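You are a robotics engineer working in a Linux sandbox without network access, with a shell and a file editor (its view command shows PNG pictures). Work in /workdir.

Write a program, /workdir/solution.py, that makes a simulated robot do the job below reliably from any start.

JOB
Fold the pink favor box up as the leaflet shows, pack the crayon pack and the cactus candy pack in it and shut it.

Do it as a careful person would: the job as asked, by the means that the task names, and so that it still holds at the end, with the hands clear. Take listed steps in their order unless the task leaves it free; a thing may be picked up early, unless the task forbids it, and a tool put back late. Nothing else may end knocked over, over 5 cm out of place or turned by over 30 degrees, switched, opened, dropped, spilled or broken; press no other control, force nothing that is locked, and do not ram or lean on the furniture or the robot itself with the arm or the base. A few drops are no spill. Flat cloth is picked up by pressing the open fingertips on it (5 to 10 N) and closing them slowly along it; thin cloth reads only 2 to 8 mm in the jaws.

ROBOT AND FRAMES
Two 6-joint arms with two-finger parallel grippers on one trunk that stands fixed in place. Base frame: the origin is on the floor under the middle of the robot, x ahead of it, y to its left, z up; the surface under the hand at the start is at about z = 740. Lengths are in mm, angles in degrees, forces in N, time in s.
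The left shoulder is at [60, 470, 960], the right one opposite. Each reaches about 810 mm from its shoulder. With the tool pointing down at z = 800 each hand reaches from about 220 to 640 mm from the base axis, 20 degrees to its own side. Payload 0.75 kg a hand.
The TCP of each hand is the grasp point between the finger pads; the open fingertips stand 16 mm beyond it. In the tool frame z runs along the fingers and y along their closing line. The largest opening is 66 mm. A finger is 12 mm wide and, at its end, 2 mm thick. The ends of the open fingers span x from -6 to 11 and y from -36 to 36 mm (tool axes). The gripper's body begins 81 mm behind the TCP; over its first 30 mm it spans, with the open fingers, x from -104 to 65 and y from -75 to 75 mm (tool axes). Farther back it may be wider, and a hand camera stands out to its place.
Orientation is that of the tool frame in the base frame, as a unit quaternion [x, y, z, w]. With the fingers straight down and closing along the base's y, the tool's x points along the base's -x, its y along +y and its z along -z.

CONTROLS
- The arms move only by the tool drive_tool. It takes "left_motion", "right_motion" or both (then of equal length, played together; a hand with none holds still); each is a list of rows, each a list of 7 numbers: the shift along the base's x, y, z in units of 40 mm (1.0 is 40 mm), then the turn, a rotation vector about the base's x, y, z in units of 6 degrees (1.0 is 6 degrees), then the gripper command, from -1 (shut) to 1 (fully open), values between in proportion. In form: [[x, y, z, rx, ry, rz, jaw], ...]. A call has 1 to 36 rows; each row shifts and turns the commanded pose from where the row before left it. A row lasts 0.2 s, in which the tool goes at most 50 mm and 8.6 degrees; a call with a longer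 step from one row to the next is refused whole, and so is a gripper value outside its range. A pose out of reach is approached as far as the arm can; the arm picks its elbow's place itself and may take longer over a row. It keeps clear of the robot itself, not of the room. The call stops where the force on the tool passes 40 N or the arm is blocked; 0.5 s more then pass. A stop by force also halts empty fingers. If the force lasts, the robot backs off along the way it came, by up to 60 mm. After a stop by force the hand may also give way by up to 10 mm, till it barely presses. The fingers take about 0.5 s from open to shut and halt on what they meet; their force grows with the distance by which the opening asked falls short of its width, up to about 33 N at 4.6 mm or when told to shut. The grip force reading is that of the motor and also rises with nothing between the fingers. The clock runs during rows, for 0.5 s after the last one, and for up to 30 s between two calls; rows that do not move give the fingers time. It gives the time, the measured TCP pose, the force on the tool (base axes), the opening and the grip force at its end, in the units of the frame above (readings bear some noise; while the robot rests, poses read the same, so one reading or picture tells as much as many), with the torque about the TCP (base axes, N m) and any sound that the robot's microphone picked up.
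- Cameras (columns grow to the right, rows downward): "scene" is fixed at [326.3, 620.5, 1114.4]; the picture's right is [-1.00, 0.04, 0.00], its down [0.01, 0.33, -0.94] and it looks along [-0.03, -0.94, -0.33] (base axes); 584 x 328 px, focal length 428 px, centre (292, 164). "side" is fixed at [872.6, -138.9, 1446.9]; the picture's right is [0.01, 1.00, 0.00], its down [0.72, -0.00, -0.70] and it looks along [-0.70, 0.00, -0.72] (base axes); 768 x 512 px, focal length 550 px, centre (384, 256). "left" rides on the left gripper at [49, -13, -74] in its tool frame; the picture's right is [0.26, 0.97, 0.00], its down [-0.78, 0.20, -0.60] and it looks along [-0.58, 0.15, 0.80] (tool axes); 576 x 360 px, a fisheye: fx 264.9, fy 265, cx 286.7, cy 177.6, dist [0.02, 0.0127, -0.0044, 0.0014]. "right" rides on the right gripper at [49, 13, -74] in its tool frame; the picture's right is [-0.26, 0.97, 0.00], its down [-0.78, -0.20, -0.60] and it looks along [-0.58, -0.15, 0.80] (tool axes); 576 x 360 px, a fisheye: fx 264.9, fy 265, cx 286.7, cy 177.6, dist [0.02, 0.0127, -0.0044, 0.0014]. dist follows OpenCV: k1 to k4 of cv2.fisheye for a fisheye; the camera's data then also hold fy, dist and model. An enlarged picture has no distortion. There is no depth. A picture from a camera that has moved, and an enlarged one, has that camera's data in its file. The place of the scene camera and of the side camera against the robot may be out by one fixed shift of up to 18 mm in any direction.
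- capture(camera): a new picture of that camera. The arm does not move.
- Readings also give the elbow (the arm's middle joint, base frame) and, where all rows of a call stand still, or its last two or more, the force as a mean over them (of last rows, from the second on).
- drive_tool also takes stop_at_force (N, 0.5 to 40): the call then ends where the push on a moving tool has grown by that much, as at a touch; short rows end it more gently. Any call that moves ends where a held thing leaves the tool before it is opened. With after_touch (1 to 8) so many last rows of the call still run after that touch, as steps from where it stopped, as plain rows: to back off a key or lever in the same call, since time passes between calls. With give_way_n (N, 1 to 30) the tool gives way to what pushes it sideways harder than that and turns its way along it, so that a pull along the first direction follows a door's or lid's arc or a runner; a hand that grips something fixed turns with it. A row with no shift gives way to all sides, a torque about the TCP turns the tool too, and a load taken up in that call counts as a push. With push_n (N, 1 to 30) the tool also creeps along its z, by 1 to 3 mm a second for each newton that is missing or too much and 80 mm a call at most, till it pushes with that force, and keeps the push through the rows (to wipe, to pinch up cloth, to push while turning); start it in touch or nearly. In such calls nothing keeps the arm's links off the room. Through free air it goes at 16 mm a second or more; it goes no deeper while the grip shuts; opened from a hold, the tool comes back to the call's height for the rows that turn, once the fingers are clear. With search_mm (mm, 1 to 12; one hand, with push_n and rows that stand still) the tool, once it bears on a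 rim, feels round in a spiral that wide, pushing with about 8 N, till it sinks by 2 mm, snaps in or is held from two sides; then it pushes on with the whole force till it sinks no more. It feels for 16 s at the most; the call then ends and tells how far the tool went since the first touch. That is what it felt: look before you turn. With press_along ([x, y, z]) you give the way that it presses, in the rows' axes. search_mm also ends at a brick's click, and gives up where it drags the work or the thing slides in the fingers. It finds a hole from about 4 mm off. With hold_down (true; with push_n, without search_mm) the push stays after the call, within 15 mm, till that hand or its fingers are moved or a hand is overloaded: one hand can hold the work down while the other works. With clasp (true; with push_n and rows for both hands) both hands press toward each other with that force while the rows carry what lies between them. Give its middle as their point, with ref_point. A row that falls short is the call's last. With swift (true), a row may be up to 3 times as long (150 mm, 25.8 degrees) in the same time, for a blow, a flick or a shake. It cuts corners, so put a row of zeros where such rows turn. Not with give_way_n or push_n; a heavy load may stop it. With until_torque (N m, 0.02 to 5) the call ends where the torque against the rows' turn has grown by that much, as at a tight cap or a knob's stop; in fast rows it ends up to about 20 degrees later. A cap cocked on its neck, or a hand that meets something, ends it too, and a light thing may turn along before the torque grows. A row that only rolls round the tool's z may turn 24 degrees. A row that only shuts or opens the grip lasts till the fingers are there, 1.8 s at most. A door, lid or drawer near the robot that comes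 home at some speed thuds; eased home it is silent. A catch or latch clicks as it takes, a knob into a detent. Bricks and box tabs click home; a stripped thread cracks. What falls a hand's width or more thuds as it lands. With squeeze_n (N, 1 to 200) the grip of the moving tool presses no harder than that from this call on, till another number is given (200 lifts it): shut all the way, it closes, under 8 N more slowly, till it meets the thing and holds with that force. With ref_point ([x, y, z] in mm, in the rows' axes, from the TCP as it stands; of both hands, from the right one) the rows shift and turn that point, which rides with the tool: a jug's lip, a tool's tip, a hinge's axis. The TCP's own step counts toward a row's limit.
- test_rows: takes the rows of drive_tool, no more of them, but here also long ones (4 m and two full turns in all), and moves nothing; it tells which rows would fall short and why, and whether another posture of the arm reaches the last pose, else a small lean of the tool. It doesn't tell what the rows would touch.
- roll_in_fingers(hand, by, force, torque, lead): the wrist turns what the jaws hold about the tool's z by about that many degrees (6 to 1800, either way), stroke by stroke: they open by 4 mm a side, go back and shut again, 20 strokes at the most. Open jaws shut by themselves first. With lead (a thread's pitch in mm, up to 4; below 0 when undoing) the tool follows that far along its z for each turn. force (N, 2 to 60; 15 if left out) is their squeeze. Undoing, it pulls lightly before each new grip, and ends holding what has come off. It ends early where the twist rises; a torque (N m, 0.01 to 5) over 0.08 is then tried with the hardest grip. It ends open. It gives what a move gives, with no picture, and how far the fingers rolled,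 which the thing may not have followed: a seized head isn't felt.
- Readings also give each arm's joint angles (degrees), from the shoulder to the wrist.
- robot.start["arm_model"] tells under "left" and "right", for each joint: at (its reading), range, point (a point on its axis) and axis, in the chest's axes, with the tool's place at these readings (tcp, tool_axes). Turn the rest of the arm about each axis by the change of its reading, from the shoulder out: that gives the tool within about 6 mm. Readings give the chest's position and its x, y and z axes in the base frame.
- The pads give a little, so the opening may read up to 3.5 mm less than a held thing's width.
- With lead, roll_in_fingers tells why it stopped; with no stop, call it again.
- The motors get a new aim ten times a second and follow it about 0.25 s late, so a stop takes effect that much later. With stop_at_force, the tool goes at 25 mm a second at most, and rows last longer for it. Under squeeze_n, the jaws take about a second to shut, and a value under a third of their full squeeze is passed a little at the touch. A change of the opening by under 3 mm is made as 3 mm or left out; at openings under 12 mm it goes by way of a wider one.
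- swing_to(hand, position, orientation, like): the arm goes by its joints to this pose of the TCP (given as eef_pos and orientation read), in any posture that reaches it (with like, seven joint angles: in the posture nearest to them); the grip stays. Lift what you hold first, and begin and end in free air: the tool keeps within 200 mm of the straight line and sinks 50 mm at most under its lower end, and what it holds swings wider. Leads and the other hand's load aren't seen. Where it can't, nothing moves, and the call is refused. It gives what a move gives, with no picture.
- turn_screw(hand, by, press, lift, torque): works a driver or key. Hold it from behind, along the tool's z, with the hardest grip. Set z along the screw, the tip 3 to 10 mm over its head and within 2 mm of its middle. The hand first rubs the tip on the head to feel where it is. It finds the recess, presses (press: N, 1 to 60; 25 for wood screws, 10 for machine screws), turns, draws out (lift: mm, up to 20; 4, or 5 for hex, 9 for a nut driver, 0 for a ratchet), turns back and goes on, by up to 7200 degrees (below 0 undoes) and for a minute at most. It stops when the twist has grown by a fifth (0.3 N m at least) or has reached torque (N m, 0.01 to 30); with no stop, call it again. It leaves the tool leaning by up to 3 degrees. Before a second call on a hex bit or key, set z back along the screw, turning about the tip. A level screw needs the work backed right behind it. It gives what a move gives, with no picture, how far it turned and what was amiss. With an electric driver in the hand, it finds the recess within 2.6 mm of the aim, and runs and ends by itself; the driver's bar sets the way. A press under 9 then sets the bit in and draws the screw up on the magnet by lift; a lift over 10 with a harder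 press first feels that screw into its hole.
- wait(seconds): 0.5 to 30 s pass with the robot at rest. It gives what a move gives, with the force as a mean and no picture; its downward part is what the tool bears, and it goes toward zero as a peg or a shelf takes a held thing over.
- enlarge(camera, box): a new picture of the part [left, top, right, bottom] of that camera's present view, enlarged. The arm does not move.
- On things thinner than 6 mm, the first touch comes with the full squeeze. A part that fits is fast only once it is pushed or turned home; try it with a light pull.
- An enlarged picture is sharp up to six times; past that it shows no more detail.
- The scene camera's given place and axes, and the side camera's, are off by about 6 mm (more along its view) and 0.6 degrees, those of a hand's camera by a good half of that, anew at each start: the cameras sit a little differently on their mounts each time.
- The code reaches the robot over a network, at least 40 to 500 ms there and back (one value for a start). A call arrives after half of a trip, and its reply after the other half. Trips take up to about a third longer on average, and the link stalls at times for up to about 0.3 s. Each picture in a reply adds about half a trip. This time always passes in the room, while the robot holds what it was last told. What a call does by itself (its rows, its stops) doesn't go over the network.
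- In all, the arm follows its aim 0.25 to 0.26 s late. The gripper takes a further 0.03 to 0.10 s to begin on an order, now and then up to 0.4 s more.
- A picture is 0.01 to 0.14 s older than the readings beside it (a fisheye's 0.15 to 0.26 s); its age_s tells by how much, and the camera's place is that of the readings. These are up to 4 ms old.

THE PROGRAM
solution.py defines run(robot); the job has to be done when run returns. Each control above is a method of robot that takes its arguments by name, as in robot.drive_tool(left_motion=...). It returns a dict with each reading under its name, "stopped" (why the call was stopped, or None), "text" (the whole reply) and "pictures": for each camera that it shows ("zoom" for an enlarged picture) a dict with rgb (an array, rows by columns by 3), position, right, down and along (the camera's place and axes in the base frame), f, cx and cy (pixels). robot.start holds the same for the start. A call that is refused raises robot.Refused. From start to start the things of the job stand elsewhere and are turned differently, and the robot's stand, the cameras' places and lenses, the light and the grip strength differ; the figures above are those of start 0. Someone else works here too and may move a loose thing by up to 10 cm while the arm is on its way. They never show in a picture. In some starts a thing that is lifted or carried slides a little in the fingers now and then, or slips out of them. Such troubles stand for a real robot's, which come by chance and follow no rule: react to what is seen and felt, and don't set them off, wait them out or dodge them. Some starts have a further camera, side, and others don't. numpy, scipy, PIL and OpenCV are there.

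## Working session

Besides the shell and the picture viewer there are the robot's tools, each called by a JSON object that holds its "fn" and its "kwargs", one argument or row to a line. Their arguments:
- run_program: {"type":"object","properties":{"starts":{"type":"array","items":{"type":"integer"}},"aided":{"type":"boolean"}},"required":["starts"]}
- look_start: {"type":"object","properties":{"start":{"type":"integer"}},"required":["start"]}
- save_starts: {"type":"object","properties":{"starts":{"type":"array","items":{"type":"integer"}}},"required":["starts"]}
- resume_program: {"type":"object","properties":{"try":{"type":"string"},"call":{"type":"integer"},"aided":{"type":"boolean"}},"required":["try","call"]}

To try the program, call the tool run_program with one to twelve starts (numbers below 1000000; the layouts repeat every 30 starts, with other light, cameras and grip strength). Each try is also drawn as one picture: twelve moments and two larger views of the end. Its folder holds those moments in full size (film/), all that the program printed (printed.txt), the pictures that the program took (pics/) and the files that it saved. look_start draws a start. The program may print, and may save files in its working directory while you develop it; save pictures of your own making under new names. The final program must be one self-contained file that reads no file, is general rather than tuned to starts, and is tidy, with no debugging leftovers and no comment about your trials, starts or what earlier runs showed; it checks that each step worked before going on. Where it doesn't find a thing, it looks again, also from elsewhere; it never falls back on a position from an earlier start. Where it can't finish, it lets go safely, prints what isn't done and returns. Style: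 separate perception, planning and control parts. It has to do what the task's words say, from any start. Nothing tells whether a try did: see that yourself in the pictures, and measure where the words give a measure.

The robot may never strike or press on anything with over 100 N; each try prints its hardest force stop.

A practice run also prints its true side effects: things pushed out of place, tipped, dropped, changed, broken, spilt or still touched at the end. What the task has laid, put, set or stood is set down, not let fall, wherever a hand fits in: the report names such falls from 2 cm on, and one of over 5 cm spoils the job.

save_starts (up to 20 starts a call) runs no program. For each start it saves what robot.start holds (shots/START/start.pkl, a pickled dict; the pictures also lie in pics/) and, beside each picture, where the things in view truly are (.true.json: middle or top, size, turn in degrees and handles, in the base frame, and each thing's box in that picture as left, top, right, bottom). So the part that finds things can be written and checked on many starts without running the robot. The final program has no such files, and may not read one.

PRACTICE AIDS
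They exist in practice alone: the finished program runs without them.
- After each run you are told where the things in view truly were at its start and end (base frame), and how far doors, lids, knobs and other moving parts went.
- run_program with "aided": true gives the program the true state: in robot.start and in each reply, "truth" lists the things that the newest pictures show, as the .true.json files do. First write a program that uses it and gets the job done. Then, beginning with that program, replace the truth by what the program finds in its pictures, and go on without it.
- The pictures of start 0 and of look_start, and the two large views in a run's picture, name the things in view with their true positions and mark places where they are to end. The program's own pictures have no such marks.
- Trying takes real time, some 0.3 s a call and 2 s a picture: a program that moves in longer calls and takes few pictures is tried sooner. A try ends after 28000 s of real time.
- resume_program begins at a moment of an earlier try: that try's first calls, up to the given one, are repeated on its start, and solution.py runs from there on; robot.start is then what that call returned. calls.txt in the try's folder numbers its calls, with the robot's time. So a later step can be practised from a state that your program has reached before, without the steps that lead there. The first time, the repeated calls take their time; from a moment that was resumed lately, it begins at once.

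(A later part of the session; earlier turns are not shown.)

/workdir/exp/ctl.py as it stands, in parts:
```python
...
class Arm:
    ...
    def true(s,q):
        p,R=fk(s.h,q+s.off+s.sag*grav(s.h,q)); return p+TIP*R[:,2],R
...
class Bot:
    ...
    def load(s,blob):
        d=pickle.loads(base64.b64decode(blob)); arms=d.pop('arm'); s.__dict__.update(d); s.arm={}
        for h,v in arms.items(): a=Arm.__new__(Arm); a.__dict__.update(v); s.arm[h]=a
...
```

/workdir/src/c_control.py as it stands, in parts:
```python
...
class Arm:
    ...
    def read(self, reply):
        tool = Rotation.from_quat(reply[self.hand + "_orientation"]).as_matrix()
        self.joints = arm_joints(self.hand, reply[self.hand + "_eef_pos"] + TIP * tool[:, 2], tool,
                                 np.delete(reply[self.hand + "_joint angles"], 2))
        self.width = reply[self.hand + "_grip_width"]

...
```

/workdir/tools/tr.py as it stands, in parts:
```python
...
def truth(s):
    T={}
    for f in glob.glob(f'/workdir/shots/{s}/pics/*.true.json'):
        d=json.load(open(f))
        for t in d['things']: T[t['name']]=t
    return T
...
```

```bash
cd /workdir; for e in 26 27 28 29 30 31; do echo "#### e$e"; cat exp/e$e.py; done; echo; echo ---; cat tools/dry.py tools/geo.py tools/show.py tools/tr.py tools/last.sh tools/mont.py tools/mk.py
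```

```text
#### e26
def lock_side(b,h):
    c=h[0];G=lambda t,x,y,**k:{c+'ow':t,c+'wt':x,c+'iw':y,**k}
    def Q(uf,v,z,lean,pitch,sp=45):
        a=(lean,0,72,pitch);du=66*abs(att(1,*a)[0,1]); return FK(b,h,(uf+du,v-4,z-3),a,66,(-1,0,0),sp)
    def P(t,x,a,g,uf,lean,pitch=-24,sp=45):
        p=on('liw',a,0,g,low=t,lwt=x); return Q(uf,p[1]+2,p[2],lean,pitch,sp)
    b.go('r0',1,**{h:[dict(Q(-88,200,70,10,0,150),j=1),P(42,2,45,14,-88,10,0,80)]})
    b.go('r1',-1,ang=G(90,50,8),**{h:[P(60,4,30,12,-88,12,-8),P(78,6,14,3,-88,10,-20),P(90,10,14,0,-88,8),P(90,30,14,0,-88,6),P(90,58,15,0,-88,3)]}); b.state()
    b.go('r2',ang=G(90,55,10,front=90),**{h:[P(90,62,15,0,-58,2)]}); b.state(); b.zoom('scene',b.P(-10,85*SIDE[h],40),90); b.state(b.tr); b.save('up')
    b.go('r3',ang=G(90,95,12),**{h:[P(90,100,15,0,-58,-3,-20,sp=30),Q(-58,66,47,-5,-16,30)]}); b.state()
    b.zoom('scene',b.P(-10,85*SIDE[h],40),90); b.state(b.tr); b.save('flat')
    b.go('r4',ang=G(90,90,60),**{h:[Q(-60,62,32,-12,-8,30)]}); b.state()
    b.go('r5',ang=G(90,90,80),**{h:[Q(-62,66,18,-18,-5,30)]}); b.state()
    for v in (74,80,86):
        b.go('r6',ang=G(90,90,90),**{h:[Q(-63,v,16,-19,-4,30)]}); b.state()
    b.zoom('scene',b.P(-10,85*SIDE[h],40),90); b.state(b.tr); b.save('pushed')
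    b.go('r7',**{h:[Q(-66,55,16,-19,-4,30)]}); b.state()
def run(robot):
    b=Bot(robot); b.load(BLOB); rebox(b,back=92,front=76,rlw=13,low=44,lbe=90,rfe=90,lfe=90,rbe=172)
    lock_side(b,'left'); b.zoom('scene',b.P(-10,85,40),90); b.state(b.tr); b.save('left')
#### e27
def run(robot):
    b=Bot(robot); b.load(BLOB); rebox(b,back=92,front=90,rlw=13,low=90,lwt=50,lbe=90,rfe=90,lfe=90,rbe=172); h='left'
    def Q(uf,v,z,lean,pitch,sp=30):
        a=(lean,0,72,pitch);du=66*abs(att(1,*a)[0,1]); return FK(b,h,(uf+du,v-4,z-3),a,66,(-1,0,0),sp)
    p,R=b.arm['right'].aim()
    for d in (6,10):
        b.go('roll',right=[K(p+[d*.25,0,0],Ry(d)@R,n=2)]); b.state()
    b.go('r3',left=[Q(-60,72,57,-3,-20),Q(-61,69,49,-5,-16)]); b.state()
    b.save('flat')
    b.go('r4',left=[Q(-62,64,32,-12,-8)]); b.state()
    b.go('r5',left=[Q(-61,66,18,-18,-5)]); b.state()
    for v in (74,82,90):
        b.go('r6',left=[Q(-60,v,16,-23,-4)]); b.state()
    b.zoom('scene',b.P(-10,85*SIDE[h],40),90); b.state(b.tr); b.save('pushed')
    b.go('r7',left=[Q(-66,55,16,-19,-4)]); b.state()
    b.zoom('scene',b.P(-10,85,40),90); b.state(b.tr); b.save('left')
#### e28
def run(robot):
    b=Bot(robot); b.load(BLOB); rebox(b,back=87,front=86,rlw=13,low=90,lwt=91,liw=8,lbe=90,rfe=90,lfe=90,rbe=172); h='left'
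    def Q(u,v,z,lean,turn,pitch,w=66,sp=30):
        return FK(b,h,(u,v,z-3),(lean,0,turn,pitch),w,(-1,1,0),sp)
    b.go('r4',left=[Q(-2,60,42,-5,72,-10),Q(-12,60,42,-3,80,-6)],ang=dict(liw=25,lwt=99)); b.state()
    b.go('t1',left=[Q(-12,60,42,-3,105,-6),Q(-12,61,42,-3,130,-8)]); b.state()
    b.go('t2',left=[Q(-12,62,42,-3,155,-10),Q(-8,62,42,-3,180,-10)]); b.state(); b.save('turned')
    b.go('p1',left=[Q(-4,62,36,-3,180,-10,33),Q(0,62,20,-3,180,-10,33)],ang=dict(liw=55)); b.state()
    b.go('p2',left=[Q(0,72,18,-3,180,-10,18)],ang=dict(liw=85,lwt=80)); b.state()
    b.go('p3',left=[Q(0,84,18,-3,180,-10,0),K(n=2)],ang=dict(liw=90,lwt=90)); b.state()
    b.zoom('scene',b.P(-10,85*SIDE[h],40),90); b.state(b.tr); b.save('pinched')
    b.go('open',left=[Q(0,65,20,-3,180,-10,40)]); b.state()
    b.zoom('scene',b.P(-10,85,40),90); b.state(b.tr); b.save('left')
#### e29
def run(robot):
    b=Bot(robot); b.load(BLOB); rebox(b,back=87,front=86,rlw=13,low=90,lwt=98,liw=12,lbe=90,rfe=90,lfe=90,rbe=172); h='left'
    def Q(u,v,z,lean,turn,pitch,w=66,sp=30):
        return FK(b,h,(u,v,z-3),(lean,0,turn,pitch),w,(-1,1,0),sp)
    b.go('p1',left=[Q(-4,62,36,-5,180,-10,33),Q(0,62,8,-7,180,-10,33)],ang=dict(liw=55)); b.state()
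    b.go('p2',left=[Q(0,72,9,-7,180,-10,18)],ang=dict(liw=85,lwt=80)); b.state()
    b.go('p3',left=[Q(0,84,11,-7,180,-10,0),K(n=2)],ang=dict(liw=90,lwt=90)); b.state()
    b.zoom('scene',b.P(-10,85*SIDE[h],25),70); b.state(b.tr); b.save('pinched')
    b.go('p4',left=[Q(0,84,11,7,180,-10,0),K(n=2)],ang=dict(liw=90,lwt=90)); b.state()
    b.go('open',left=[Q(0,60,20,0,180,-10,45)]); b.state()
    b.zoom('scene',b.P(-10,85,25),70); b.state(b.tr); b.save('left')
#### e30
def run(robot):
    b=Bot(robot); b.load(BLOB); rebox(b,back=87,front=86,rlw=13,low=90,lwt=70,liw=110,lbe=90,rfe=90,lfe=90,rbe=172); h='left'
    def Q(u,v,z,lean,turn,pitch,w=66,sp=30):
        return FK(b,h,(u,v,z-3),(lean,0,turn,pitch),w,(-1,1,0),sp)
    b.go('light',kw=dict(squeeze_n=6),left=[K(n=2)]); b.state()
    b.go('slide',left=[Q(0,84,5,-7,180,-10,0)]); b.state()
    b.go('slide',left=[K(f=-18*Z,n=4)]); b.state()
    b.zoom('scene',b.P(-10,85*SIDE[h],25),70); b.state(b.tr); b.save('slid')
    b.go('open',kw=dict(squeeze_n=200),left=[OFF,Q(0,84,10,-7,180,-10,0),Q(0,60,14,-3,180,-10,45)]); b.state()
    b.zoom('scene',b.P(-10,85,25),70); b.state(b.tr); b.save('left')
#### e31
def run(robot):
    b=Bot(robot); b.load(BLOB); rebox(b,back=87,front=86,rlw=13,low=90,lwt=80,liw=100,lbe=90,rfe=90,lfe=90,rbe=172); h='left'
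    a=(0,0,90,-8)
    one(b,h,'top',[((0,82,75),None,45),((-10,80,75),a,0),((-10,80,66),)],1)
    press(b,[h],12,'press',z=798); b.state(); log(b.last.get('text','')[-300:])
    b.go('press',left=[K(f=-24*Z)]); b.state()
    one(b,h,'off',[OFF,((-10,80,80),)],st=1)
    S=lambda *a,**k:straddle(b,'right',*a,**k)
    b.go('rel',right=[OFF,S(90,36,58,0,.42,w=8,roll=90)]); k=S(90,36,58,0,.42,w=8,roll=90);k['w']=40
    b.go('rel',right=[k,K(n=1)]); b.state()
    b.go('out',right=[K(k['p']+b.bR@[0,-20,25],v=60),K(k['p']+b.bR@[0,-90,45],v=80)],ang=dict(rbe=92)); rebox(b)
    b.zoom('scene',b.P(0,0,50),150); b.state(b.tr); b.save('free')

---
import sys,os,base64
os.chdir('/workdir/tmp')
exec(open('/workdir/tools/geo.py').read())
exec(open('/workdir/solution.py').read())
LO=np.array([-175,-104,2,-175,-105,-175]);HI=np.array([175,70,178,175,126,175])
ANG={}
def clear(b,ang):
    F=frames(ang,b.bc,b.bR);H={};out={}
    for h,a in b.arm.items():
        p,R=a.aim();p=p.copy();p[2]=max(p[2],740);s=SIDE[h];H[h]=hand(s,p,R,a.w)
        out[h[0]+'.reach']=600-np.linalg.norm(p-(16+HAND)*R[:,2]-[60,470*s,960])
        m=np.minimum(a.qd-LO,HI-a.qd);out[f'{h[0]}.J{m.argmin()+1}']=m.min()+3;out[h[0]+'.sing']=abs(a.qd[4])-8
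        for n,P in H[h].items():
            if n=='tip': continue
            if n!='fing': out[f'{h[0]}.{n}/table']=P[:,2].min()-740
            out[f'{h[0]}.{n}/plate']=np.hypot(np.maximum(P[:,0]-150,0),np.maximum(P[:,2]-833,0)).min()-32
            for m in F:
                if F[m][0][2]>742 or abs(F[m][1][2,2])<.999: out[f'{h[0]}.{n}/{m}']=pdist(m,F[m],P[::2])+(7 if n=='fing' else 0)
    for n,P in H['left'].items():
        T=cKDTree(P)
        for m,Q in H['right'].items(): out[f'l.{n}|r.{m}']=T.query(Q[::2],distance_upper_bound=40)[0].min()-6
    return out
def go(s,tag='',fine=0,kw={},ang={},**keys):
    P={h:s.arm[h].expand(k) for h,k in keys.items()}; n=max(map(len,P.values()));W={};A0=dict(ANG);ANG.update(ang)
    for i in range(n):
        for h in P:
            a=s.arm[h];q=a.qd
            if i<len(P[h]): a.row(P[h][i]); a.q=a.qd
            if np.abs(q-a.qd).max()>25: W[h[0]+'.jump']=-np.abs(q-a.qd).max()
        if i%2==0 and i<n-2 or i==n-1:
            f=min(1,(i+.5)/max(n-2.6,.5))
            for k,d in clear(s,{k:A0.get(k,0)*(1-f)+v*f for k,v in ANG.items()}).items(): W[k]=min(W.get(k,99),d)
    bad=' '.join(f'{k}={d-(7 if "fing/" in k and "plate" not in k else 0):.0f}' for k,d in sorted(W.items(),key=lambda x:x[1])[:5] if d<8 and not(tag=='drag' and k.split('/')[-1] in PANELS))
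    if bad or '-v' in sys.argv: print(tag,*[h[0]+':'+f3(s.arm[h].qd) for h in P],bad)
    return {'stopped':None}
Bot.go=go
Bot.cap=Bot.zoom=Bot.state=Bot.save=lambda *a,**k:None
def rebox(b,cam=None,**ang): ANG.update(ang); b.ang=dict(ANG)
class Rb: start={'truth':[]}
run(Rb)
import cv2
from scipy.spatial import cKDTree
exec(open('/workdir/exp/kin.py').read()); exec(open('/workdir/exp/box.py').read())
np.set_printoptions(precision=0,suppress=True,linewidth=200)
def loft(secs,d=5):
    P=[]
    for a,b in zip(secs,secs[1:]):
        for t in np.linspace(0,1,int(abs(a[0]-b[0])/d)+2):
            z,x0,x1,y0,y1=np.array(a)*(1-t)+np.array(b)*t
            xs=np.linspace(x0,x1,int(abs(x1-x0)/d)+2);ys=np.linspace(y0,y1,int(abs(y1-y0)/d)+2)
            P+=[(x,y,z) for i,x in enumerate(xs) for j,y in enumerate(ys) if t in(0,1) or i in(0,len(xs)-1) or j in(0,len(ys)-1)]
    return np.array(P)
FING=loft([(0,-2,8,0,2),(-58,-24,24,8,25),(-68,-27,27,10,26),(-73,-19,19,10,26),(-87,-19,19,8,26)],4)
BODY={'rail':loft([(-87,-22,19,-75,75),(-105,-22,19,-75,75),(-110,-35,29,-75,75),(-115,-35,29,-75,75)],6),
 'd405':loft([(-106,-104,-100,-26,26),(-130,-117,-62,-26,26),(-150,-78,-40,-26,26)],6),
 'wrist':loft([(-100,-40,-20,-15,15),(-116,-40,18,-36,36),(-165,-40,12,-38,38),(-245,-37,15,-38,38)],8)}
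EYE=loft([(-88,50,56,-11,11),(-100,30,64,-11,11),(-110,48,54,-11,11)])
def hand(s,p,R,w):
    f=np.vstack([(FING+[0,w/2,0])*[1,k,1] for k in(1,-1)])
    return {n:q@R.T+p for n,q in dict(BODY,eye=EYE+[0,-13*s,0],fing=f[f[:,2]<-14],tip=f[f[:,2]>=-14]).items()}
def pdist(n,fr,P):
    q=(P-fr[0])@fr[1];O=np.array(PANELS[n][3],float);A=O;B=np.roll(O,-1,0);d=B-A
    r=q[:,None,:2]-A;t=np.clip((r*d).sum(2)/((d*d).sum(1)+1e-9),0,1);e=np.linalg.norm(r-t[...,None]*d,axis=2).min(1)
    ins=(((A[:,1]>q[:,1:2])!=(B[:,1]>q[:,1:2]))&(r[...,0]<d[:,0]*r[...,1]/(d[:,1]+1e-12))).sum(1)%2==1
    return np.hypot(np.where(ins,0,e),q[:,2]).min()-1.4
def check(ang,L=None,R=None,x0=345,lim=14,show=True,y0=0):
    F=frames(ang);H={};out=[];js=''
    for h,k in(('left',L),('right',R)):
        if k is None: continue
        s=SIDE[h];p=np.array(k[0],float);H[h]=hand(s,p,k[1],k[2])
        t=p+[x0,y0,740]-16*k[1][:,2];q=ik(h,t,k[1],np.array([58,30,90,0,60,0]));rr=np.linalg.norm(t-HAND*k[1][:,2]-[60,470*s,960])
        js+=f' {h[0]}:reach{rr:.0f} q{q[3:]}'; out.append((596-rr,h[0]+'.reach'))
        for n,P in H[h].items():
            if n=='tip': continue
            if n!='fing': out.append((P[:,2].min(),f'{h[0]}.{n}/table'))
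            out.append((np.maximum(P[:,0]+x0-150,P[:,2]-93).min(),f'{h[0]}.{n}/plate'))
            for m in F:
                if F[m][0][2]>2 or abs(F[m][1][2,2])<.999: out.append((pdist(m,F[m],P)+(8 if n=='fing' else 0),f'{h[0]}.{n}/{m}'))
    if len(H)==2:
        for n,P in H['left'].items():
            T=cKDTree(P)
            for m,Q in H['right'].items(): out.append((T.query(Q,distance_upper_bound=60)[0].min()-3,f'l.{n}/r.{m}'))
    out.sort()
    if show: print(' '.join(f'{n}={d-(8 if ".fing/" in n and n.count(".")==1 and "plate" not in n else 0):.0f}' for d,n in out[:6] if d<lim),'|',js)
    return out
def overlay(tk,p,size=None):
    im=np.array(p.data['rgb'],np.uint8).copy();eye,ax,_=tk.camera(p)
    P,_,_=tk.blank.silhouette(tk.frames(tk.state),eye);d=(P-eye)@ax
    for pts,col in ((p.pixels(p.edge_rays) if len(p.edge_rays) else [],(255,0,0)),(p.pixels(d[d[:,2]>1]),(255,255,0))):
        for u,v in pts:
            if 0<=u<im.shape[1]-1 and 0<=v<im.shape[0]-1: im[int(round(v)),int(round(u))]=col
    return cv2.resize(im,size,interpolation=cv2.INTER_AREA) if size else im
def sheet(ims,n,f='/workdir/tmp/m.png'):
    h=max(i.shape[0] for i in ims);w=max(i.shape[1] for i in ims);ims=[np.pad(i,((0,h-i.shape[0]),(0,w-i.shape[1]),(0,0))) for i in ims]
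    ims+=[ims[0]*0]*(-len(ims)%n);cv2.imwrite(f,np.vstack([np.hstack(ims[i:i+n]) for i in range(0,len(ims),n)])[...,::-1])
np.set_printoptions(precision=1,suppress=True,linewidth=200)
import json,pickle,glob
def truth(s):
    T={}
    for f in glob.glob(f'/workdir/shots/{s}/pics/*.true.json'):
        d=json.load(open(f))
        for t in d['things']: T[t['name']]=t
    return T
def start(s): return pickle.load(open(f'/workdir/shots/{s}/start.pkl','rb'))
cd /workdir; date +%T; d=$(ls -d runs/*|tail -1); sed -E 's/ (bw|fw|[lr][bf]e|[lr]ow)=(89|90)//g' $d/log.txt; tail -5 $d/printed.txt
f=$(ls $d/pics/*.png 2>/dev/null| tail -${1:-6}); [ -n "$f" ] && python3 tools/mont.py tmp/m.png ${2:-3} ${3:-500} $f
import sys
from PIL import Image, ImageDraw
def mont(files, out, cols=3, w=None, labels=True):
    ims=[Image.open(f).convert('RGB') for f in files]
    if w: ims=[i.resize((w,int(i.height*w/i.width)),Image.LANCZOS) for i in ims]
    W=max(i.width for i in ims);H=max(i.height for i in ims)
    rows=(len(ims)+cols-1)//cols
    m=Image.new('RGB',(W*cols,H*rows))
    d=ImageDraw.Draw(m)
    for k,i in enumerate(ims):
        m.paste(i,((k%cols)*W,(k//cols)*H))
        if labels: d.text(((k%cols)*W+2,(k//cols)*H+2),'/'.join(files[k].split('/')[-3:]),fill=(255,255,0))
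    m.save(out)
if __name__=='__main__':
    out=sys.argv[1];cols=int(sys.argv[2]);w=int(sys.argv[3])
    mont(sys.argv[4:],out,cols,w or None)
import sys,base64
src=''.join(open(f'/workdir/exp/{n}.py').read()+'\n' for n in ('kin','vis','box','ctl',*sys.argv[1].split(',')))
blob=base64.b64encode(open(sys.argv[2],'rb').read()) if len(sys.argv)>2 else None
open('/workdir/solution.py','w').write(src+f'\nBLOB={blob!r}\n')
compile(src,'s','exec')
```

```bash
cd /workdir; cat exp/ctl.py; cat tmp/t3.py; ls runs | tail -5; ls runs/056*; python3 -c "
import json;d=json.load(open('shots/19/pics/000_scene.true.json'));print(json.dumps(d)[:3500])"
```

```text
import pickle, base64, time
np.set_printoptions(precision=1, suppress=True, linewidth=200)
DOWN=np.diag([-1.,1,-1]); TIP=16.
DATA=[]
LOGF=open('log.txt','w')
def log(*a): print(*a,file=LOGF,flush=True)
def f3(v): return ','.join(f'{x:.0f}' for x in v)
def rotv(R): return Rot.from_matrix(R).as_rotvec(degrees=True)
def rotm(v): return Rot.from_rotvec(v,degrees=True).as_matrix()
def grav(h,q):
    p,R,ax,pts=fk(h,q,True); t=np.zeros(6)
    for m,c,n in [(.8,(pts[1]+pts[2]*2)/3,2),(.7,(pts[2]+pts[3])/2,3),(.8,pts[3]+R[:,2]*85,5)]:
        t[:n]+=np.einsum('ij,ij->i',ax[:n],np.cross((c-pts[:n])/1000,[0,0,-9.81*m]))
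    return t
class Arm:
    def __init__(s,h,r):
        s.h=h; s.off=np.zeros(6); s.sag=np.zeros(6); s.dead=np.array([.2,1.,.45,.2,.25,.3]); s.bias=np.zeros(6)
        s.read(r); s.cp,s.cR=fk(h,s.q); s.qd=s.q.copy(); s.w=66.; s.dir=np.zeros(6)
    f=np.zeros(3); stiff=np.array([120,330,300,30,55,20.])
    def read(s,r):
        h=s.h; s.q=ik(h,r[h+'_eef_pos'],Rot.from_quat(r[h+'_orientation']).as_matrix(),q6(r,h))
        s.F=np.array(r.get(h+'_mean force',r[h+'_contact_force'])); s.width=r[h+'_grip_width']
    def true(s,q):
        p,R=fk(s.h,q+s.off+s.sag*grav(s.h,q)); return p+TIP*R[:,2],R
    def solve(s,p,R,like):
        q=ik(s.h,p-TIP*R[:,2],R,like+s.off)-s.off; return q-s.sag*grav(s.h,q)
    def posed(s,p,q):
        for _ in range(4):
            t=s.true(q)[0];ax,pts=fk(s.h,q,True)[2:];J=np.cross(ax[:3],t-pts[:3]).T
            q=q+np.r_[np.degrees(np.linalg.solve(J.T@J+400*np.eye(3),J.T@(p-t))),0,0,0]
        return s.true(q)[1]
    def aim(s): return s.true(s.qd)
    def now(s): return s.true(s.q)
    def expand(s,keys):
        p0,R0=s.aim(); w0=np.r_[s.w,s.f]; segs=[]
        for k in keys:
            p=np.array(k.get('p',p0),float);R=k.get('R',R0);w=np.r_[k.get('w',w0[0]),k.get('f',w0[1:])];v=k.get('v',150)
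            rv=rotv(R@R0.T); n=k.get('n') or max(.02,np.linalg.norm(p-p0)/(v*.2),np.linalg.norm(rv)/6.5,abs(w-w0)[0]/20,np.linalg.norm((w-w0)[1:])/14)
            if k.get('j'):
                like=np.array([58,30,90,0,600,0]);qa,qb=s.solve(p0,R0,like),s.solve(p,R,like);m=int(np.abs(qb-qa).max()/15)+1;pa,wa=p0,w0
                for f in np.arange(1,m+1)/m:
                    p1,R1,w1=pa+(p-pa)*f,s.posed(pa+(p-pa)*f,qa+(qb-qa)*f),wa+(w-wa)*f;rv=rotv(R1@R0.T)
                    segs.append((max(np.linalg.norm(p1-p0)/(v*.2),np.linalg.norm(rv)/7,np.abs(qb-qa).max()/m/10,.02),p0,p1-p0,R0,rv,w0,w1-w0));p0,R0,w0=p1,R1,w1
                continue
            segs.append((n,p0,p-p0,R0,rv,w0,w-w0)); p0,R0,w0=p,R,w
        ends=np.cumsum([g[0] for g in segs]); T=ends[-1]
        n=int(np.ceil(T+2.6)); st=np.ones(n); st[0]=.5; st[-3:]=[.55,.27,.08]; out=[]
        for t in np.cumsum(st)/st.sum()*T:
            i=min(np.searchsorted(ends,t),len(segs)-1); n,p,dp,R,rv,w,dw=segs[i]; f=1-(ends[i]-t)/n
            out.append((p+dp*f,rotm(rv*f)@R,w+dw*f))
        return out
    x=np.r_[.15,.9,.5,.15,.2,.15, 0,-.07,0,0,0,0, np.zeros(6)]; P=np.diag(np.r_[.1,.25,.2,.1,.1,.1, 0,.04,.06,.3,.3,0, 4,4,6,.7,.7,.7]**2); tr=np.zeros(6)
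    def row(s,t):
        if t is not None:
            q=s.solve(t[0],t[1],s.qd); d=q-s.qd; s.dir=np.clip(s.dir+d/.15,-1,1); s.tr=s.tr*np.exp(-np.abs(d).max()/12); s.qd=q; s.w=t[2][0]; s.f=t[2][1:]
        p,R=fk(s.h,s.qd+s.x[:6]*s.dir+s.x[6:12]*grav(s.h,s.qd)+s.tr+s.flex()); p=p+s.x[12:15]; R=rotm(s.x[15:])@R
        a=np.round((p-s.cp)/40,2); b=np.round(rotv(R@s.cR.T)/6,2)
        s.cp=s.cp+a*40; s.cR=rotm(b*6)@s.cR
        return [float(x) for x in (*a,*b,round(float(np.clip(s.w/33-1,-1,1)),2))]
    def flex(s):
        p,R,ax,pts=fk(s.h,s.qd,True); return np.degrees(np.cross(ax,p+TIP*R[:,2]-pts)@s.f/1000/s.stiff)
    def learn(s):
        p,R=fk(s.h,s.q); y=np.r_[s.cp-p,rotv(s.cR@R.T)]; J=jac(s.h,s.q)*np.r_[[17.45]*3,[1]*3][:,None]
        H=np.c_[J*s.dir,J*grav(s.h,s.q),np.eye(6)]; N=J@np.diag(np.array([.15,.4,.3,.6,.6,.6])**2)@J.T+np.eye(6)*.05
        G=s.P@H.T@np.linalg.inv(H@s.P@H.T+N); s.x=s.x+G@(y-H@s.x); s.P=s.P-G@H@s.P
        s.tr=np.linalg.solve(J.T@J+.01*np.eye(6),J.T@(y-H@s.x))
    def trim(s):
        e=(s.qd-s.q); flip=(np.abs(e)>[.07,.07,.1,.4,.25,.6])&(np.sign(e)!=s.dir)
        s.dir=np.where(flip,np.sign(e),s.dir); s.tr=np.where(flip,0,s.tr)
    def reset(s):
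        s.cp,s.cR=fk(s.h,s.q); s.qd=s.q.copy(); s.f=np.zeros(3); s.dir=np.zeros(6); s.tr=np.zeros(6); s.x=np.r_[s.x[:12],np.zeros(6)]
        s.P=s.P.copy(); s.P[12:]=0; s.P[:,12:]=0; s.P[12:,12:]=np.diag([9,9,16,.3,.3,.3])
class Bot:
    def __init__(s,robot):
        s.r=robot; s.last=robot.start; s.n=0
        if 'left_eef_pos' in s.last: s.arm={h:Arm(h,s.last) for h in SIDE}
    def go(s,tag='',fine=0,kw={},ang={},**keys):
        P={h:s.arm[h].expand(k) for h,k in keys.items()}; n=max(map(len,P.values()))
        for h in P: P[h]+=[None]*(n-len(P[h]))
        rows={h:[] for h in P}
        for i in range(n):
            x={h:np.array(s.arm[h].row(P[h][i])) for h in P}
            m=int(max(max(np.linalg.norm(r[:3])/1.2,np.linalg.norm(r[3:6])/1.39) for r in x.values()))+1
            for h,r in x.items(): rows[h]+=[[*map(float,np.round(np.round(r[:6]*(k+1)/m,2)-np.round(r[:6]*k/m,2),2)),float(r[6])] for k in range(m)]
        n=len(rows[h])
        for i in range(0,n,36):
            s.last=r=s.r.drive_tool(**{h+'_motion':rows[h][i:i+36] for h in P},**kw); s.n+=1
            for a in s.arm.values(): a.read(r); DATA.append((a.h,a.h in P,tag,a.q,ik(a.h,a.cp,a.cR,a.q),a.F,r[a.h+'_torque']))
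            pickle.dump(DATA,open('data.pkl','wb'))
            ex={k:v for k,v in r.items() if v and not k.startswith(('left_','right_','chest','time','text','truth','stops so','stopped in')) and 'allow' not in k}
            if ex: log('  !!',tag,str(ex)[:200])
            if any('reach' in k for k in ex) or 'force' in str(r['stopped']) and not kw: s.state(); s.zoom('scene',s.P(0,0,50),150); raise SystemExit
            if r['stopped'] or any('reach' in k for k in ex):
                for h in SIDE:
                    s.arm[h].reset()
                fine=0; break
        if fine:
            for h in P: s.arm[h].learn()
            err={h:np.linalg.norm(s.arm[h].now()[0]-s.arm[h].aim()[0]) for h in P}
            if fine>0 and max(err.values())>2:
                for h in P: s.arm[h].trim()
                return s.go(tag and tag+f' ({max(err.values()):.1f})',fine-1,**{h:[K()] for h in P})
        for h in P:
            a=s.arm[h];p,R=a.now();pd,Rd=a.aim()
            if tag: log(f'#{s.n} {tag} {h[0]}',f3(s.tobox(p)),'e',f3((p-pd)@s.bR),'F',f3(a.F@s.bR),'w',a.width)
        return r
    def tobox(s,p): return (p-s.bc)@s.bR
    def P(s,u,v,z): return s.bc+s.bR@[u,v,z]
    def cap(s,cam):
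        r=s.r.capture(camera=cam); s.n+=1; s.tr=r.get('truth'); return r['pictures'][cam]
    def zoom(s,cam,P,half):
        c=s.cams[cam];d=(np.array(P)-c['position']);z=d@c['along'];u=c['cx']+c['f']*(d@c['right'])/z;v=c['cy']+c['f']*(d@c['down'])/z;k=half*c['f']/z
        r=s.r.enlarge(camera=cam,box=[int(u-k),int(v-k),int(u+k),int(v+k)]); s.n+=1; s.tr=r.get('truth'); return r['pictures']['zoom']
    def state(s,tr=None):
        T={t['name'].replace('pink favor box','').strip():t for t in (tr or s.last['truth'])}
        log('    ',f3([*T['']['centre'],T['']['yaw']+90,T['']['tilt']]) if '' in T else '',' '.join(f"{''.join(w[0] for w in n.split())}={t['now']:.0f}" for n,t in sorted(T.items()) if abs(t.get('now',0))>.6))
        return T
    def save(s,name):
        pickle.dump({k:({h:a.__dict__ for h,a in v.items()} if k=='arm' else v) for k,v in s.__dict__.items() if k not in('r','last')},open(name+'.pkl','wb')); log('SAVED',name,'call',s.n)
    def load(s,blob):
        d=pickle.loads(base64.b64decode(blob)); arms=d.pop('arm'); s.__dict__.update(d); s.arm={}
        for h,v in arms.items(): a=Arm.__new__(Arm); a.__dict__.update(v); s.arm[h]=a
def K(p=None,R=None,w=None,v=None,n=None,f=None): return {k:x for k,x in dict(p=p,R=R,w=w,v=v,n=n,f=f).items() if x is not None}
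import time,pickle
for f in ('src/a_geometry','src/b_perception','tools/tr','tools/show'): exec(open(f+'.py').read())
ims=[];M=[];L={}
for s in range(20):
    r=start(s);T=truth(s);t0=time.time();tk=Tracker()
    ps=[Picture(h,r['pictures'][h],(arm_joints(h,(lambda R:np.array(r[h+'_eef_pos'])+16*R[:,2])(R:=Rotation.from_quat(r[h+'_orientation']).as_matrix()),R),np.zeros(6))) for h in SIDE]+[Picture('scene',r['pictures']['scene'])]
    ok=[tk.sight_fingers(p) for p in ps[:2]]; M.append(np.r_[tk.state[46:49],tk.state[76:79]])
    tk.find_blank(ps); q=tk.update(ps,1)
    b=T['pink favor box'];o=''
    for n,tn in (('crayon pack','crayon pack'),('candy pack','cactus candy pack')):
        o+=' |'
        for p in ps:
            f=find_pack(tk,p,n); o+=' -' if f is None else ' %.0f/%.0f/%.0f'%(np.linalg.norm(f[0]-T[tn]['centre'][:2]),(f[1]-T[tn]['yaw']+90)%180-90,f[2])
    S=np.vstack([find_stand(tk,p) for p in ps[:2]]);c=S[np.abs(S[:,1]+15)<90];L[s]=S
    print(s,all(ok),'%.0f %.2f'%q,tk.state[[0,1,5]]-[*b['centre'][:2],b['yaw']+90],o,'stand',len(c),np.sort(c[:,0])[[0,10]].round() if len(c)>10 else '', '%.1fs'%(time.time()-t0))
    if s in (7,12): ims+=[overlay(tk,p) for p in ps]
print(np.mean(M,0),np.std(M,0)); sheet(ims,3); pickle.dump(L,open('tmp/stand.pkl','wb'))
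052_start19
053_start19
054_start19
055_start19
056_start19
calls.txt
data.pkl
film
film.png
log.txt
pics
printed.txt
shut.pkl
solution.py
swept.pkl
tucked.pkl
{"time_s": 0.0, "things": [{"name": "pink favor box", "centre": [346.0, -62.0, 741.0], "size": [176.0, 113.0, 3.0], "yaw": -110.0, "tilt": 0, "foot_top_z": [740.0, 743.0], "box": [214, 226, 286, 268]}, {"name": "crayon pack", "centre": [344.0, 274.0, 749.0], "size": [92.0, 46.0, 18.0], "yaw": 87.0, "tilt": 0, "foot_top_z": [740.0, 758.0], "box": [202, 180, 226, 199]}, {"name": "pink favor box inside", "top": [349.0, -63.0, 743.0], "size": [132.0, 86.0], "yaw": -110.0}, {"name": "cactus candy pack", "centre": [588.0, -273.0, 750.0], "size": [80.0, 50.0, 20.0], "yaw": 172.0, "tilt": 0, "foot_top_z": [740.0, 760.0], "box": [413, 254, 477, 286]}, {"name": "pink favor box left inner wall", "centre": [408.0, 104.0, 741.0], "handles": [[414.0, 122.0, 741.0]], "moves": "turns", "axis": [0.94, -0.35, 0.0], "pivot": [398.0, 79.0, 741.0], "now": 0.0, "shut_open": [90.0, 0.0], "box": [233, 206, 284, 215]}, {"name": "pink favor box left wall top", "centre": [397.0, 76.0, 741.0], "moves": "turns", "axis": [0.94, -0.35, 0.0], "pivot": [396.0, 72.0, 741.0], "now": 0.0, "shut_open": [90.0, 0.0], "box": [233, 215, 284, 216]}, {"name": "pink favor box left outer wall", "centre": [386.0, 47.0, 741.0], "moves": "turns", "axis": [0.94, -0.35, 0.0], "pivot": [377.0, 21.0, 741.0], "now": -0.0, "shut_open": [90.0, 0.0], "box": [228, 216, 286, 226]}, {"name": "pink favor box left front ear", "centre": [307.0, 70.0, 741.0], "handles": [[317.0, 87.0, 741.0]], "moves": "turns", "axis": [0.94, -0.35, 0.0], "pivot": [296.0, 47.0, 741.0], "now": -0.0, "shut_open": [90.0, 0.0], "box": [201, 217, 229, 227]}, {"name": "pink favor box left back ear",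 "centre": [462.0, 12.0, 741.0], "handles": [[465.0, 32.0, 741.0]], "moves": "turns", "axis": [0.94, -0.35, 0.0], "pivot": [455.0, -12.0, 741.0], "now": 0.0, "shut_open": [90.0, 0.0], "box": [287, 217, 312, 226]}, {"name": "pink favor box right outer wall", "centre": [305.0, -170.0, 741.0], "moves": "turns", "axis": [-0.94, 0.35, 0.0], "pivot": [315.0, -145.0, 741.0], "now": -0.0, "shut_open": [90.0, 0.0], "box": [207, 267, 286, 287]}, {"name": "pink favor box right wall top", "centre": [294.0, -199.0, 741.0], "moves": "turns", "axis": [-0.94, 0.35, 0.0], "pivot": [296.0, -196.0, 741.0], "now": 0.0, "shut_open": [90.0, 0.0], "box": [210, 285, 284, 288]}, {"name": "pink favor box right back ear", "centre": [385.0, -194.0, 741.0], "handles": [[374.0, -211.0, 741.0]], "moves": "turns", "axis": [-0.94, 0.35, 0.0], "pivot": [395.0, -171.0, 741.0], "now": 0.0, "shut_open": [90.0, 0.0], "box": [288, 266, 319, 284]}, {"name": "pink favor box right inner wall", "centre": [284.0, -228.0, 741.0], "handles": [[277.0, -246.0, 741.0]], "moves": "turns", "axis": [-0.94, 0.35, 0.0], "pivot": [293.0, -202.0, 741.0], "now": 0.0, "shut_open": [90.0, 0.0], "box": [205, 287, 284, 311]}, {"name": "pink favor box right front ear", "centre": [230.0, -136.0, 741.0], "handles": [[227.0, -155.0, 741.0]], "moves": "turns", "axis": [-0.94, 0.35, 0.0], "pivot": [237.0, -112.0, 741.0], "now": -0.0, "shut_open": [90.0, 0.0], "box": [178, 267, 212, 285]}, {"name": "pink favor box back wall", "centre": [425.0, -91.0, 741.0], "moves": "turns", "axis": [-0.35, -0.94, 0.0], "pivot": [399.0, -82.0, 741.0], "now": -0.0, "shut_open": [90.0, 0.0], "box": [285, 226, 321, 268]}, {"name": "pink favor box front wall", "centre": [267.0, -32.0, 741.0], "moves": "turns", "axis": [0.35, 0.94, 0.0], "pivot": [293.0, -42.0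, 741.0], "now": 0.0, "shut_open": [90.0, 0.0], "box": 
```

View /workdir/start0/pics/000_side.png

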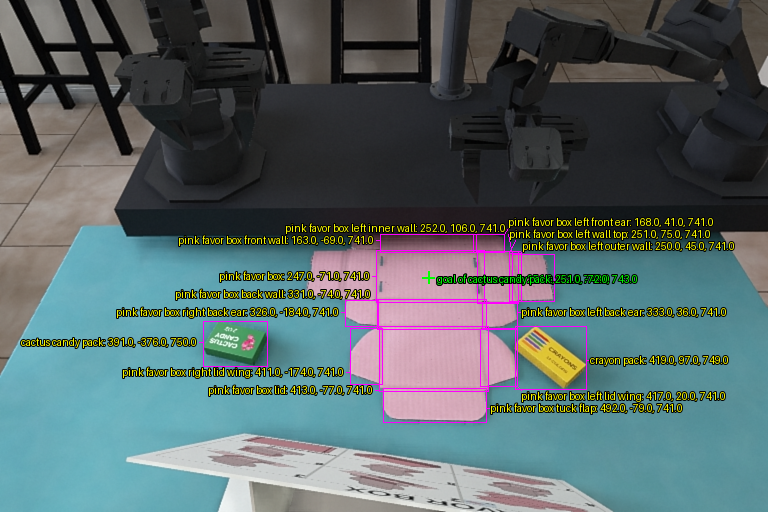

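```bash
cd /workdir; ls runs/001*/pics runs/002*/pics | head -40; ls tmp | head -80; cat runs/056*/log.txt | cut -c1-200 | sed -E 's/ (bw|fw|[lr][bf]e|[lr]ow|[lr]iw|[lr]wt)=(89|90|91)//g'
```

```text
runs/002_start0/pics:
000_left.json
000_left.png
000_right.json
000_right.png
000_scene.json
000_scene.png
000_side.json
000_side.png
001_zoom.json
001_zoom.png
002_zoom.json
002_zoom.png
003_zoom.json
003_zoom.png
004_zoom.json
004_zoom.png
005_zoom.json
005_zoom.png
006_zoom.json
006_zoom.png
007_zoom.json
007_zoom.png
008_zoom.json
008_zoom.png
009_zoom.json
009_zoom.png
a.py
cal.pkl
cal.py
cal2.py
d1.py
fr.py
log.txt
m.png
m2.png
rect.png
rect.py
stand.pkl
stiff.py
t1.py
t2.py
t3.py
t4.py
     393,9,741,1,0 llw=172 l=47 riw=93 rlw=103 rwt=86
#185 over r -23,14,162 e -2,-1,-2 F 11,17,1 w 65.5
     393,9,741,1,0 llw=172 l=47 riw=93 rlw=103 rwt=86
#186 sweep r -31,14,147 e -1,-1,13 F 8,11,6 w 65.2
     394,10,741,0,0 llw=172 l=51 riw=93 rlw=103 rwt=86 tf=14
#187 sweep r -31,14,112 e -3,-1,8 F 3,4,8 w 65.5
     394,10,741,0,0 llw=172 l=52 riw=93 rlw=103 rwt=86 tf=69
#188 sweep r -26,14,86 e -8,-1,2 F -9,-12,4 w 66.1
     396,10,742,1,0 llw=172 l=52 riw=93 rlw=103 rwt=86 tf=95
#189 sweep r -3,14,82 e -15,-1,-7 F -15,-15,-2 w 66.1
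     400,11,743,3,1 llw=172 l=50 riw=93 rlw=103 rwt=86 tf=116
     400,11,743,3,1 llw=172 l=50 riw=93 rlw=103 rwt=86 tf=116
SAVED swept call 190
#191 lower r -5,12,73 e -7,-3,-5 F 8,13,-3 w 66.1
#191 lower l -3,50,95 e 6,2,3 F 7,-2,6 w 5.5
     404,14,742,6,0 llw=172 l=55 riw=93 rlw=103 rwt=86 tf=114
#192 lower r -12,11,66 e -4,-4,-2 F 8,13,-1 w 66.1
#192 lower l -11,49,83 e 3,1,2 F 5,-1,4 w 5.5
     403,13,741,6,0 llw=172 l=66 riw=93 rlw=103 rwt=86 tf=108
     403,14,741,6,0 llw=172 l=66 riw=93 rlw=103 rwt=86 tf=108
SAVED tucked call 193
#194 onlid r -33,-2,93 e -3,-2,7 F 2,1,9 w 0.0
     401,13,741,6,0 llw=172 l=67 riw=93 rlw=103 rwt=86 tf=103
#195 rel l -39,121,93 e 1,-2,2 F 4,-4,-10 w 16.2
     401,14,741,6,0 llw=103 l=70 riw=93 rlw=103 rwt=86 tf=102
#196 down r -32,-1,58 e -2,-1,-2 F -6,-6,4 w 0.0
     403,14,741,5,0 llw=103 l=87 riw=93 rlw=103 rwt=86 tf=92
#197 press r -32,-2,52 e -2,-2,-8 F 1,3,14 w 0.0
     403,14,741,5,0 llw=103 l=91 riw=93 rlw=103 rwt=86 tf=88
#198 off r -34,-132,156 e -4,-2,-4 F 11,11,-1 w 0.0
     402,12,741,5,0 llw=103 l=91 riw=93 rlw=103 rwt=86 tf=88
     402,12,741,5,0 llw=103 l=91 riw=93 rlw=103 rwt=86 tf=88
SAVED shut call 199
     402,12,741,5,0 llw=103 l=91 riw=93 rlw=103 rwt=86 tf=88ls: cannot access 'runs/001*/pics': No such file or directory
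```

View /workdir/runs/056_start19/film.png

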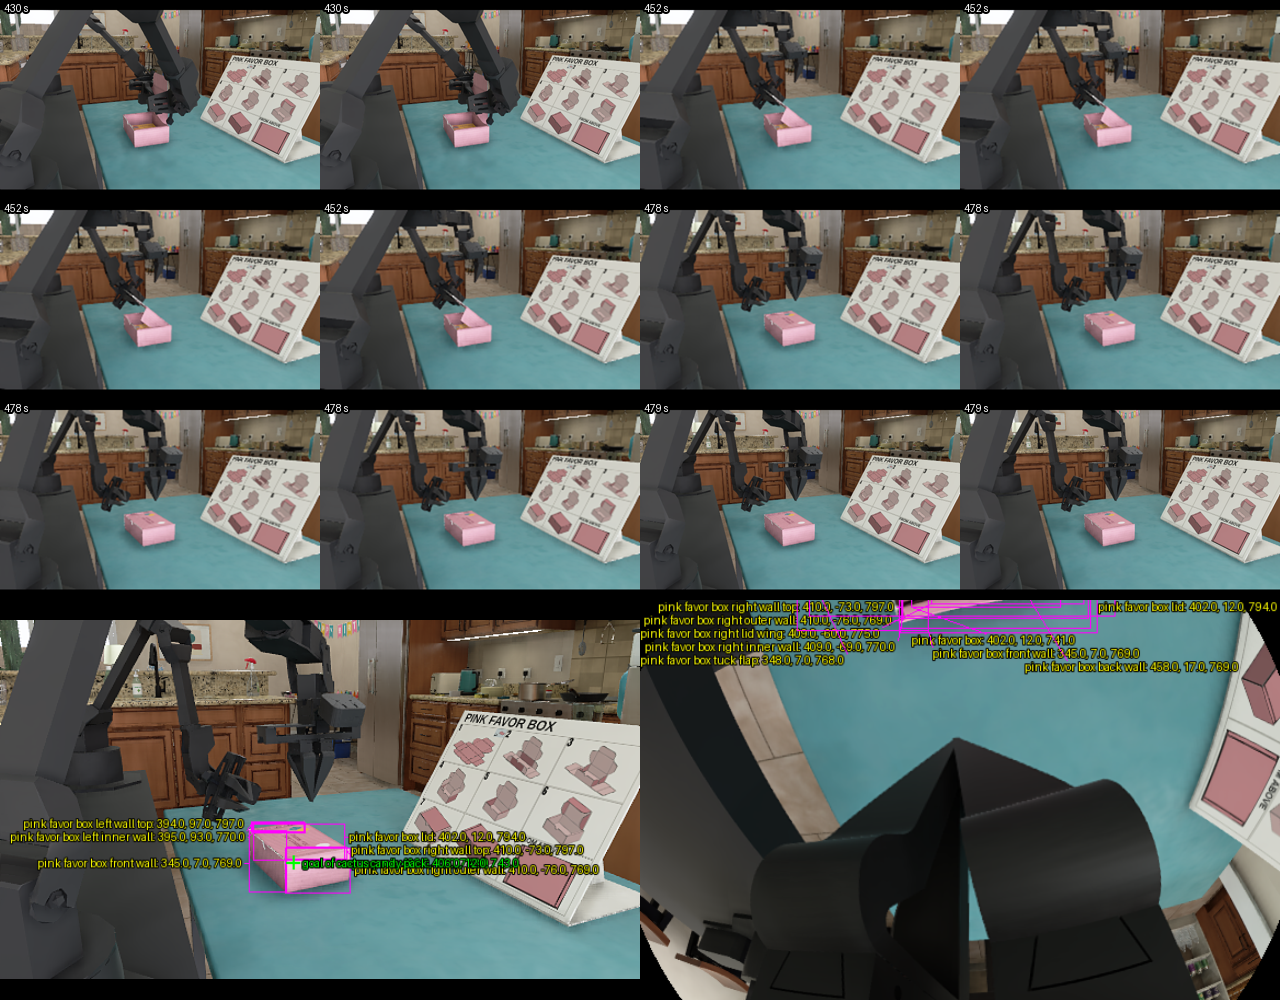

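```bash
cd /workdir; python3 tools/mont.py tmp/m.png 5 240 runs/002_start0/pics/00[1-9]_zoom.png; for r in 003 004 005; do ls runs/${r}*/pics/*.png | wc -l; done
```

```text
12
68
11
```

View /workdir/tmp/m.png

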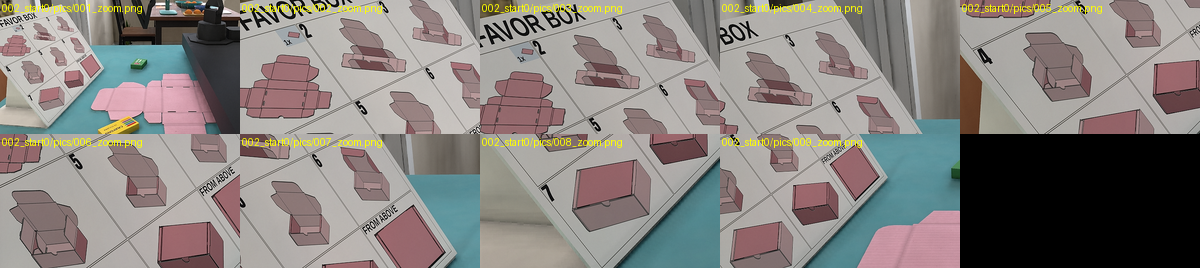

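```bash
cd /workdir; grep -h -i "stopped in\|!!" runs/0[3-5]*/log.txt | sort | uniq | cut -c1-330 | head -12; grep -h -i -m2 "stopped in" runs/*/printed.txt runs/*/log.txt | cut -c1-400 | head -3; python3 - <<'E'
exec(open('tools/tr.py').read())
import numpy as np
L=pickle.load(open('tmp/stand.pkl','rb'))
for s in range(20):
    T=truth(s);b=T['pink favor box'];S=L[s];c=S[np.abs(S[:,1]+15)<90]
    print(s,[int(x) for x in b['centre'][:2]],int(b['yaw']+90),*[([int(x) for x in T[n]['centre'][:2]],int(T[n]['yaw'])) for n in('crayon pack','cactus candy pack')],int(np.sort(c[:,0])[10]),[n for n in T if 'pink' not in n and 'pack' not in n])
E
```

```text
  !! e {'stopped': 'stopped in row 5 (left hand): the force on the tool passed its limit at 42 N (the readings are from after the stop); the commanded pose is now the measured one'}
  !! hook {'stopped': 'stopped in row 9 (right hand): the force on the tool passed its limit at 40 N (the readings are from after the stop); the commanded pose is now the measured one'}
  !! p2 {'stopped': 'stopped in row 4 (left hand): the held thing left the tool; the commanded pose is now the measured one'}
  !! press {'heard': 'click, click'}
  !! r1 {'left hand out of reach, approached as far as the arm can': 'row 10 (row 10: joint 6 at its end (1 is at the shoulder); short by 6.0 mm and 2.0 degrees)'}
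  !! r2 {'stopped': 'stopped in row 6 (right hand): the force on the tool passed its limit at 40 N (the readings are from after the stop); the commanded pose is now the measured one'}
  !! r3 {'stopped': 'stopped in row 6 (left hand): the force on the tool passed its limit at 40 N (the readings are from after the stop); the commanded pose is now the measured one'}
  !! r4 {'stopped': 'stopped in row 9 (left hand): the force on the tool passed its limit at 40 N (the readings are from after the stop); the commanded pose is now the measured one'}
  !! r5 {'stopped': 'stopped in row 11 (left hand): the force on the tool passed its limit at 40 N (the readings are from after the stop); the commanded pose is now the measured one'}
  !! r65 {'stopped': 'stopped in row 4 (left hand): the held thing left the tool; the commanded pose is now the measured one'}
  !! roll {'stopped': 'stopped in row 9 (left hand): the force on the tool passed its limit at 40 N (the readings are from after the stop); the commanded pose is now the measured one'}
  !! slide {'heard': 'click, click'}
  !! {'stopped': 'stopped in row 4 (right hand): the force on the tool passed its limit at 40 N (the readings are from after the stop); the commanded pose is now the measured one', 'stops so far': '1, the hardest at 40 N', 'stopped in row 4 (right hand)': 'the force on the tool passed its limit at 40 N (the readings are from after the stop); the commanded pose is now the measured one'}
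  !! {'stopped': 'stopped in row 9 (right hand): the force on the tool passed its limit at 44 N (the readings are from after the stop); the commanded pose is now the measured one'}
  !! {'stopped': 'stopped in row 10 (left hand): the force on the tool passed its limit at 40 N (the readings are from after the stop); the commanded pose is now the measured one'}
0 [247, -71] -2 ([419, 97], 40) ([391, -376], -105) 582 []
1 [344, 13] 3 ([562, 202], 3) ([380, -244], 105) 692 []
2 [374, -34] 34 ([342, 319], 99) ([313, -283], 107) 663 []
3 [248, -17] -28 ([398, 281], -63) ([372, -267], -132) 571 []
4 [334, -37] -26 ([536, 320], -110) ([477, -335], 61) 673 []
5 [315, -23] 20 ([329, 336], 74) ([297, -321], 70) 615 []
6 [281, -145] 14 ([309, 192], 128) ([394, -356], -167) 588 []
7 [261, -60] 26 ([303, 301], 75) ([294, -336], 73) 584 []
8 [369, 68] -12 ([511, 283], 101) ([537, -167], 69) 675 []
9 [350, -109] 2 ([504, 360], 153) ([386, -477], 114) 691 []
10 [332, -176] -10 ([406, 276], -173) ([527, -366], 71) 627 []
11 [290, -46] 23 ([391, 306], -129) ([458, -387], 70) 628 []
12 [289, -124] -5 ([339, 176], 153) ([393, -337], -49) 585 []
13 [367, -9] 0 ([596, 360], -68) ([293, -302], -113) 675 []
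14 [350, -52] -39 ([540, 237], 146) ([335, -287], 41) 623 []
15 [387, 31] 26 ([362, 348], 52) ([468, -226], 151) 674 []
16 [329, 38] 19 ([374, 352], 144) ([377, -245], 93) 647 []
17 [339, -15] -33 ([413, 227], 138) ([372, -355], -174) 619 []
18 [353, -13] 8 ([387, 340], -47) ([365, -290], -142) 648 []
19 [346, -62] -20 ([344, 274], 87) ([588, -273], 172) 659 []
```

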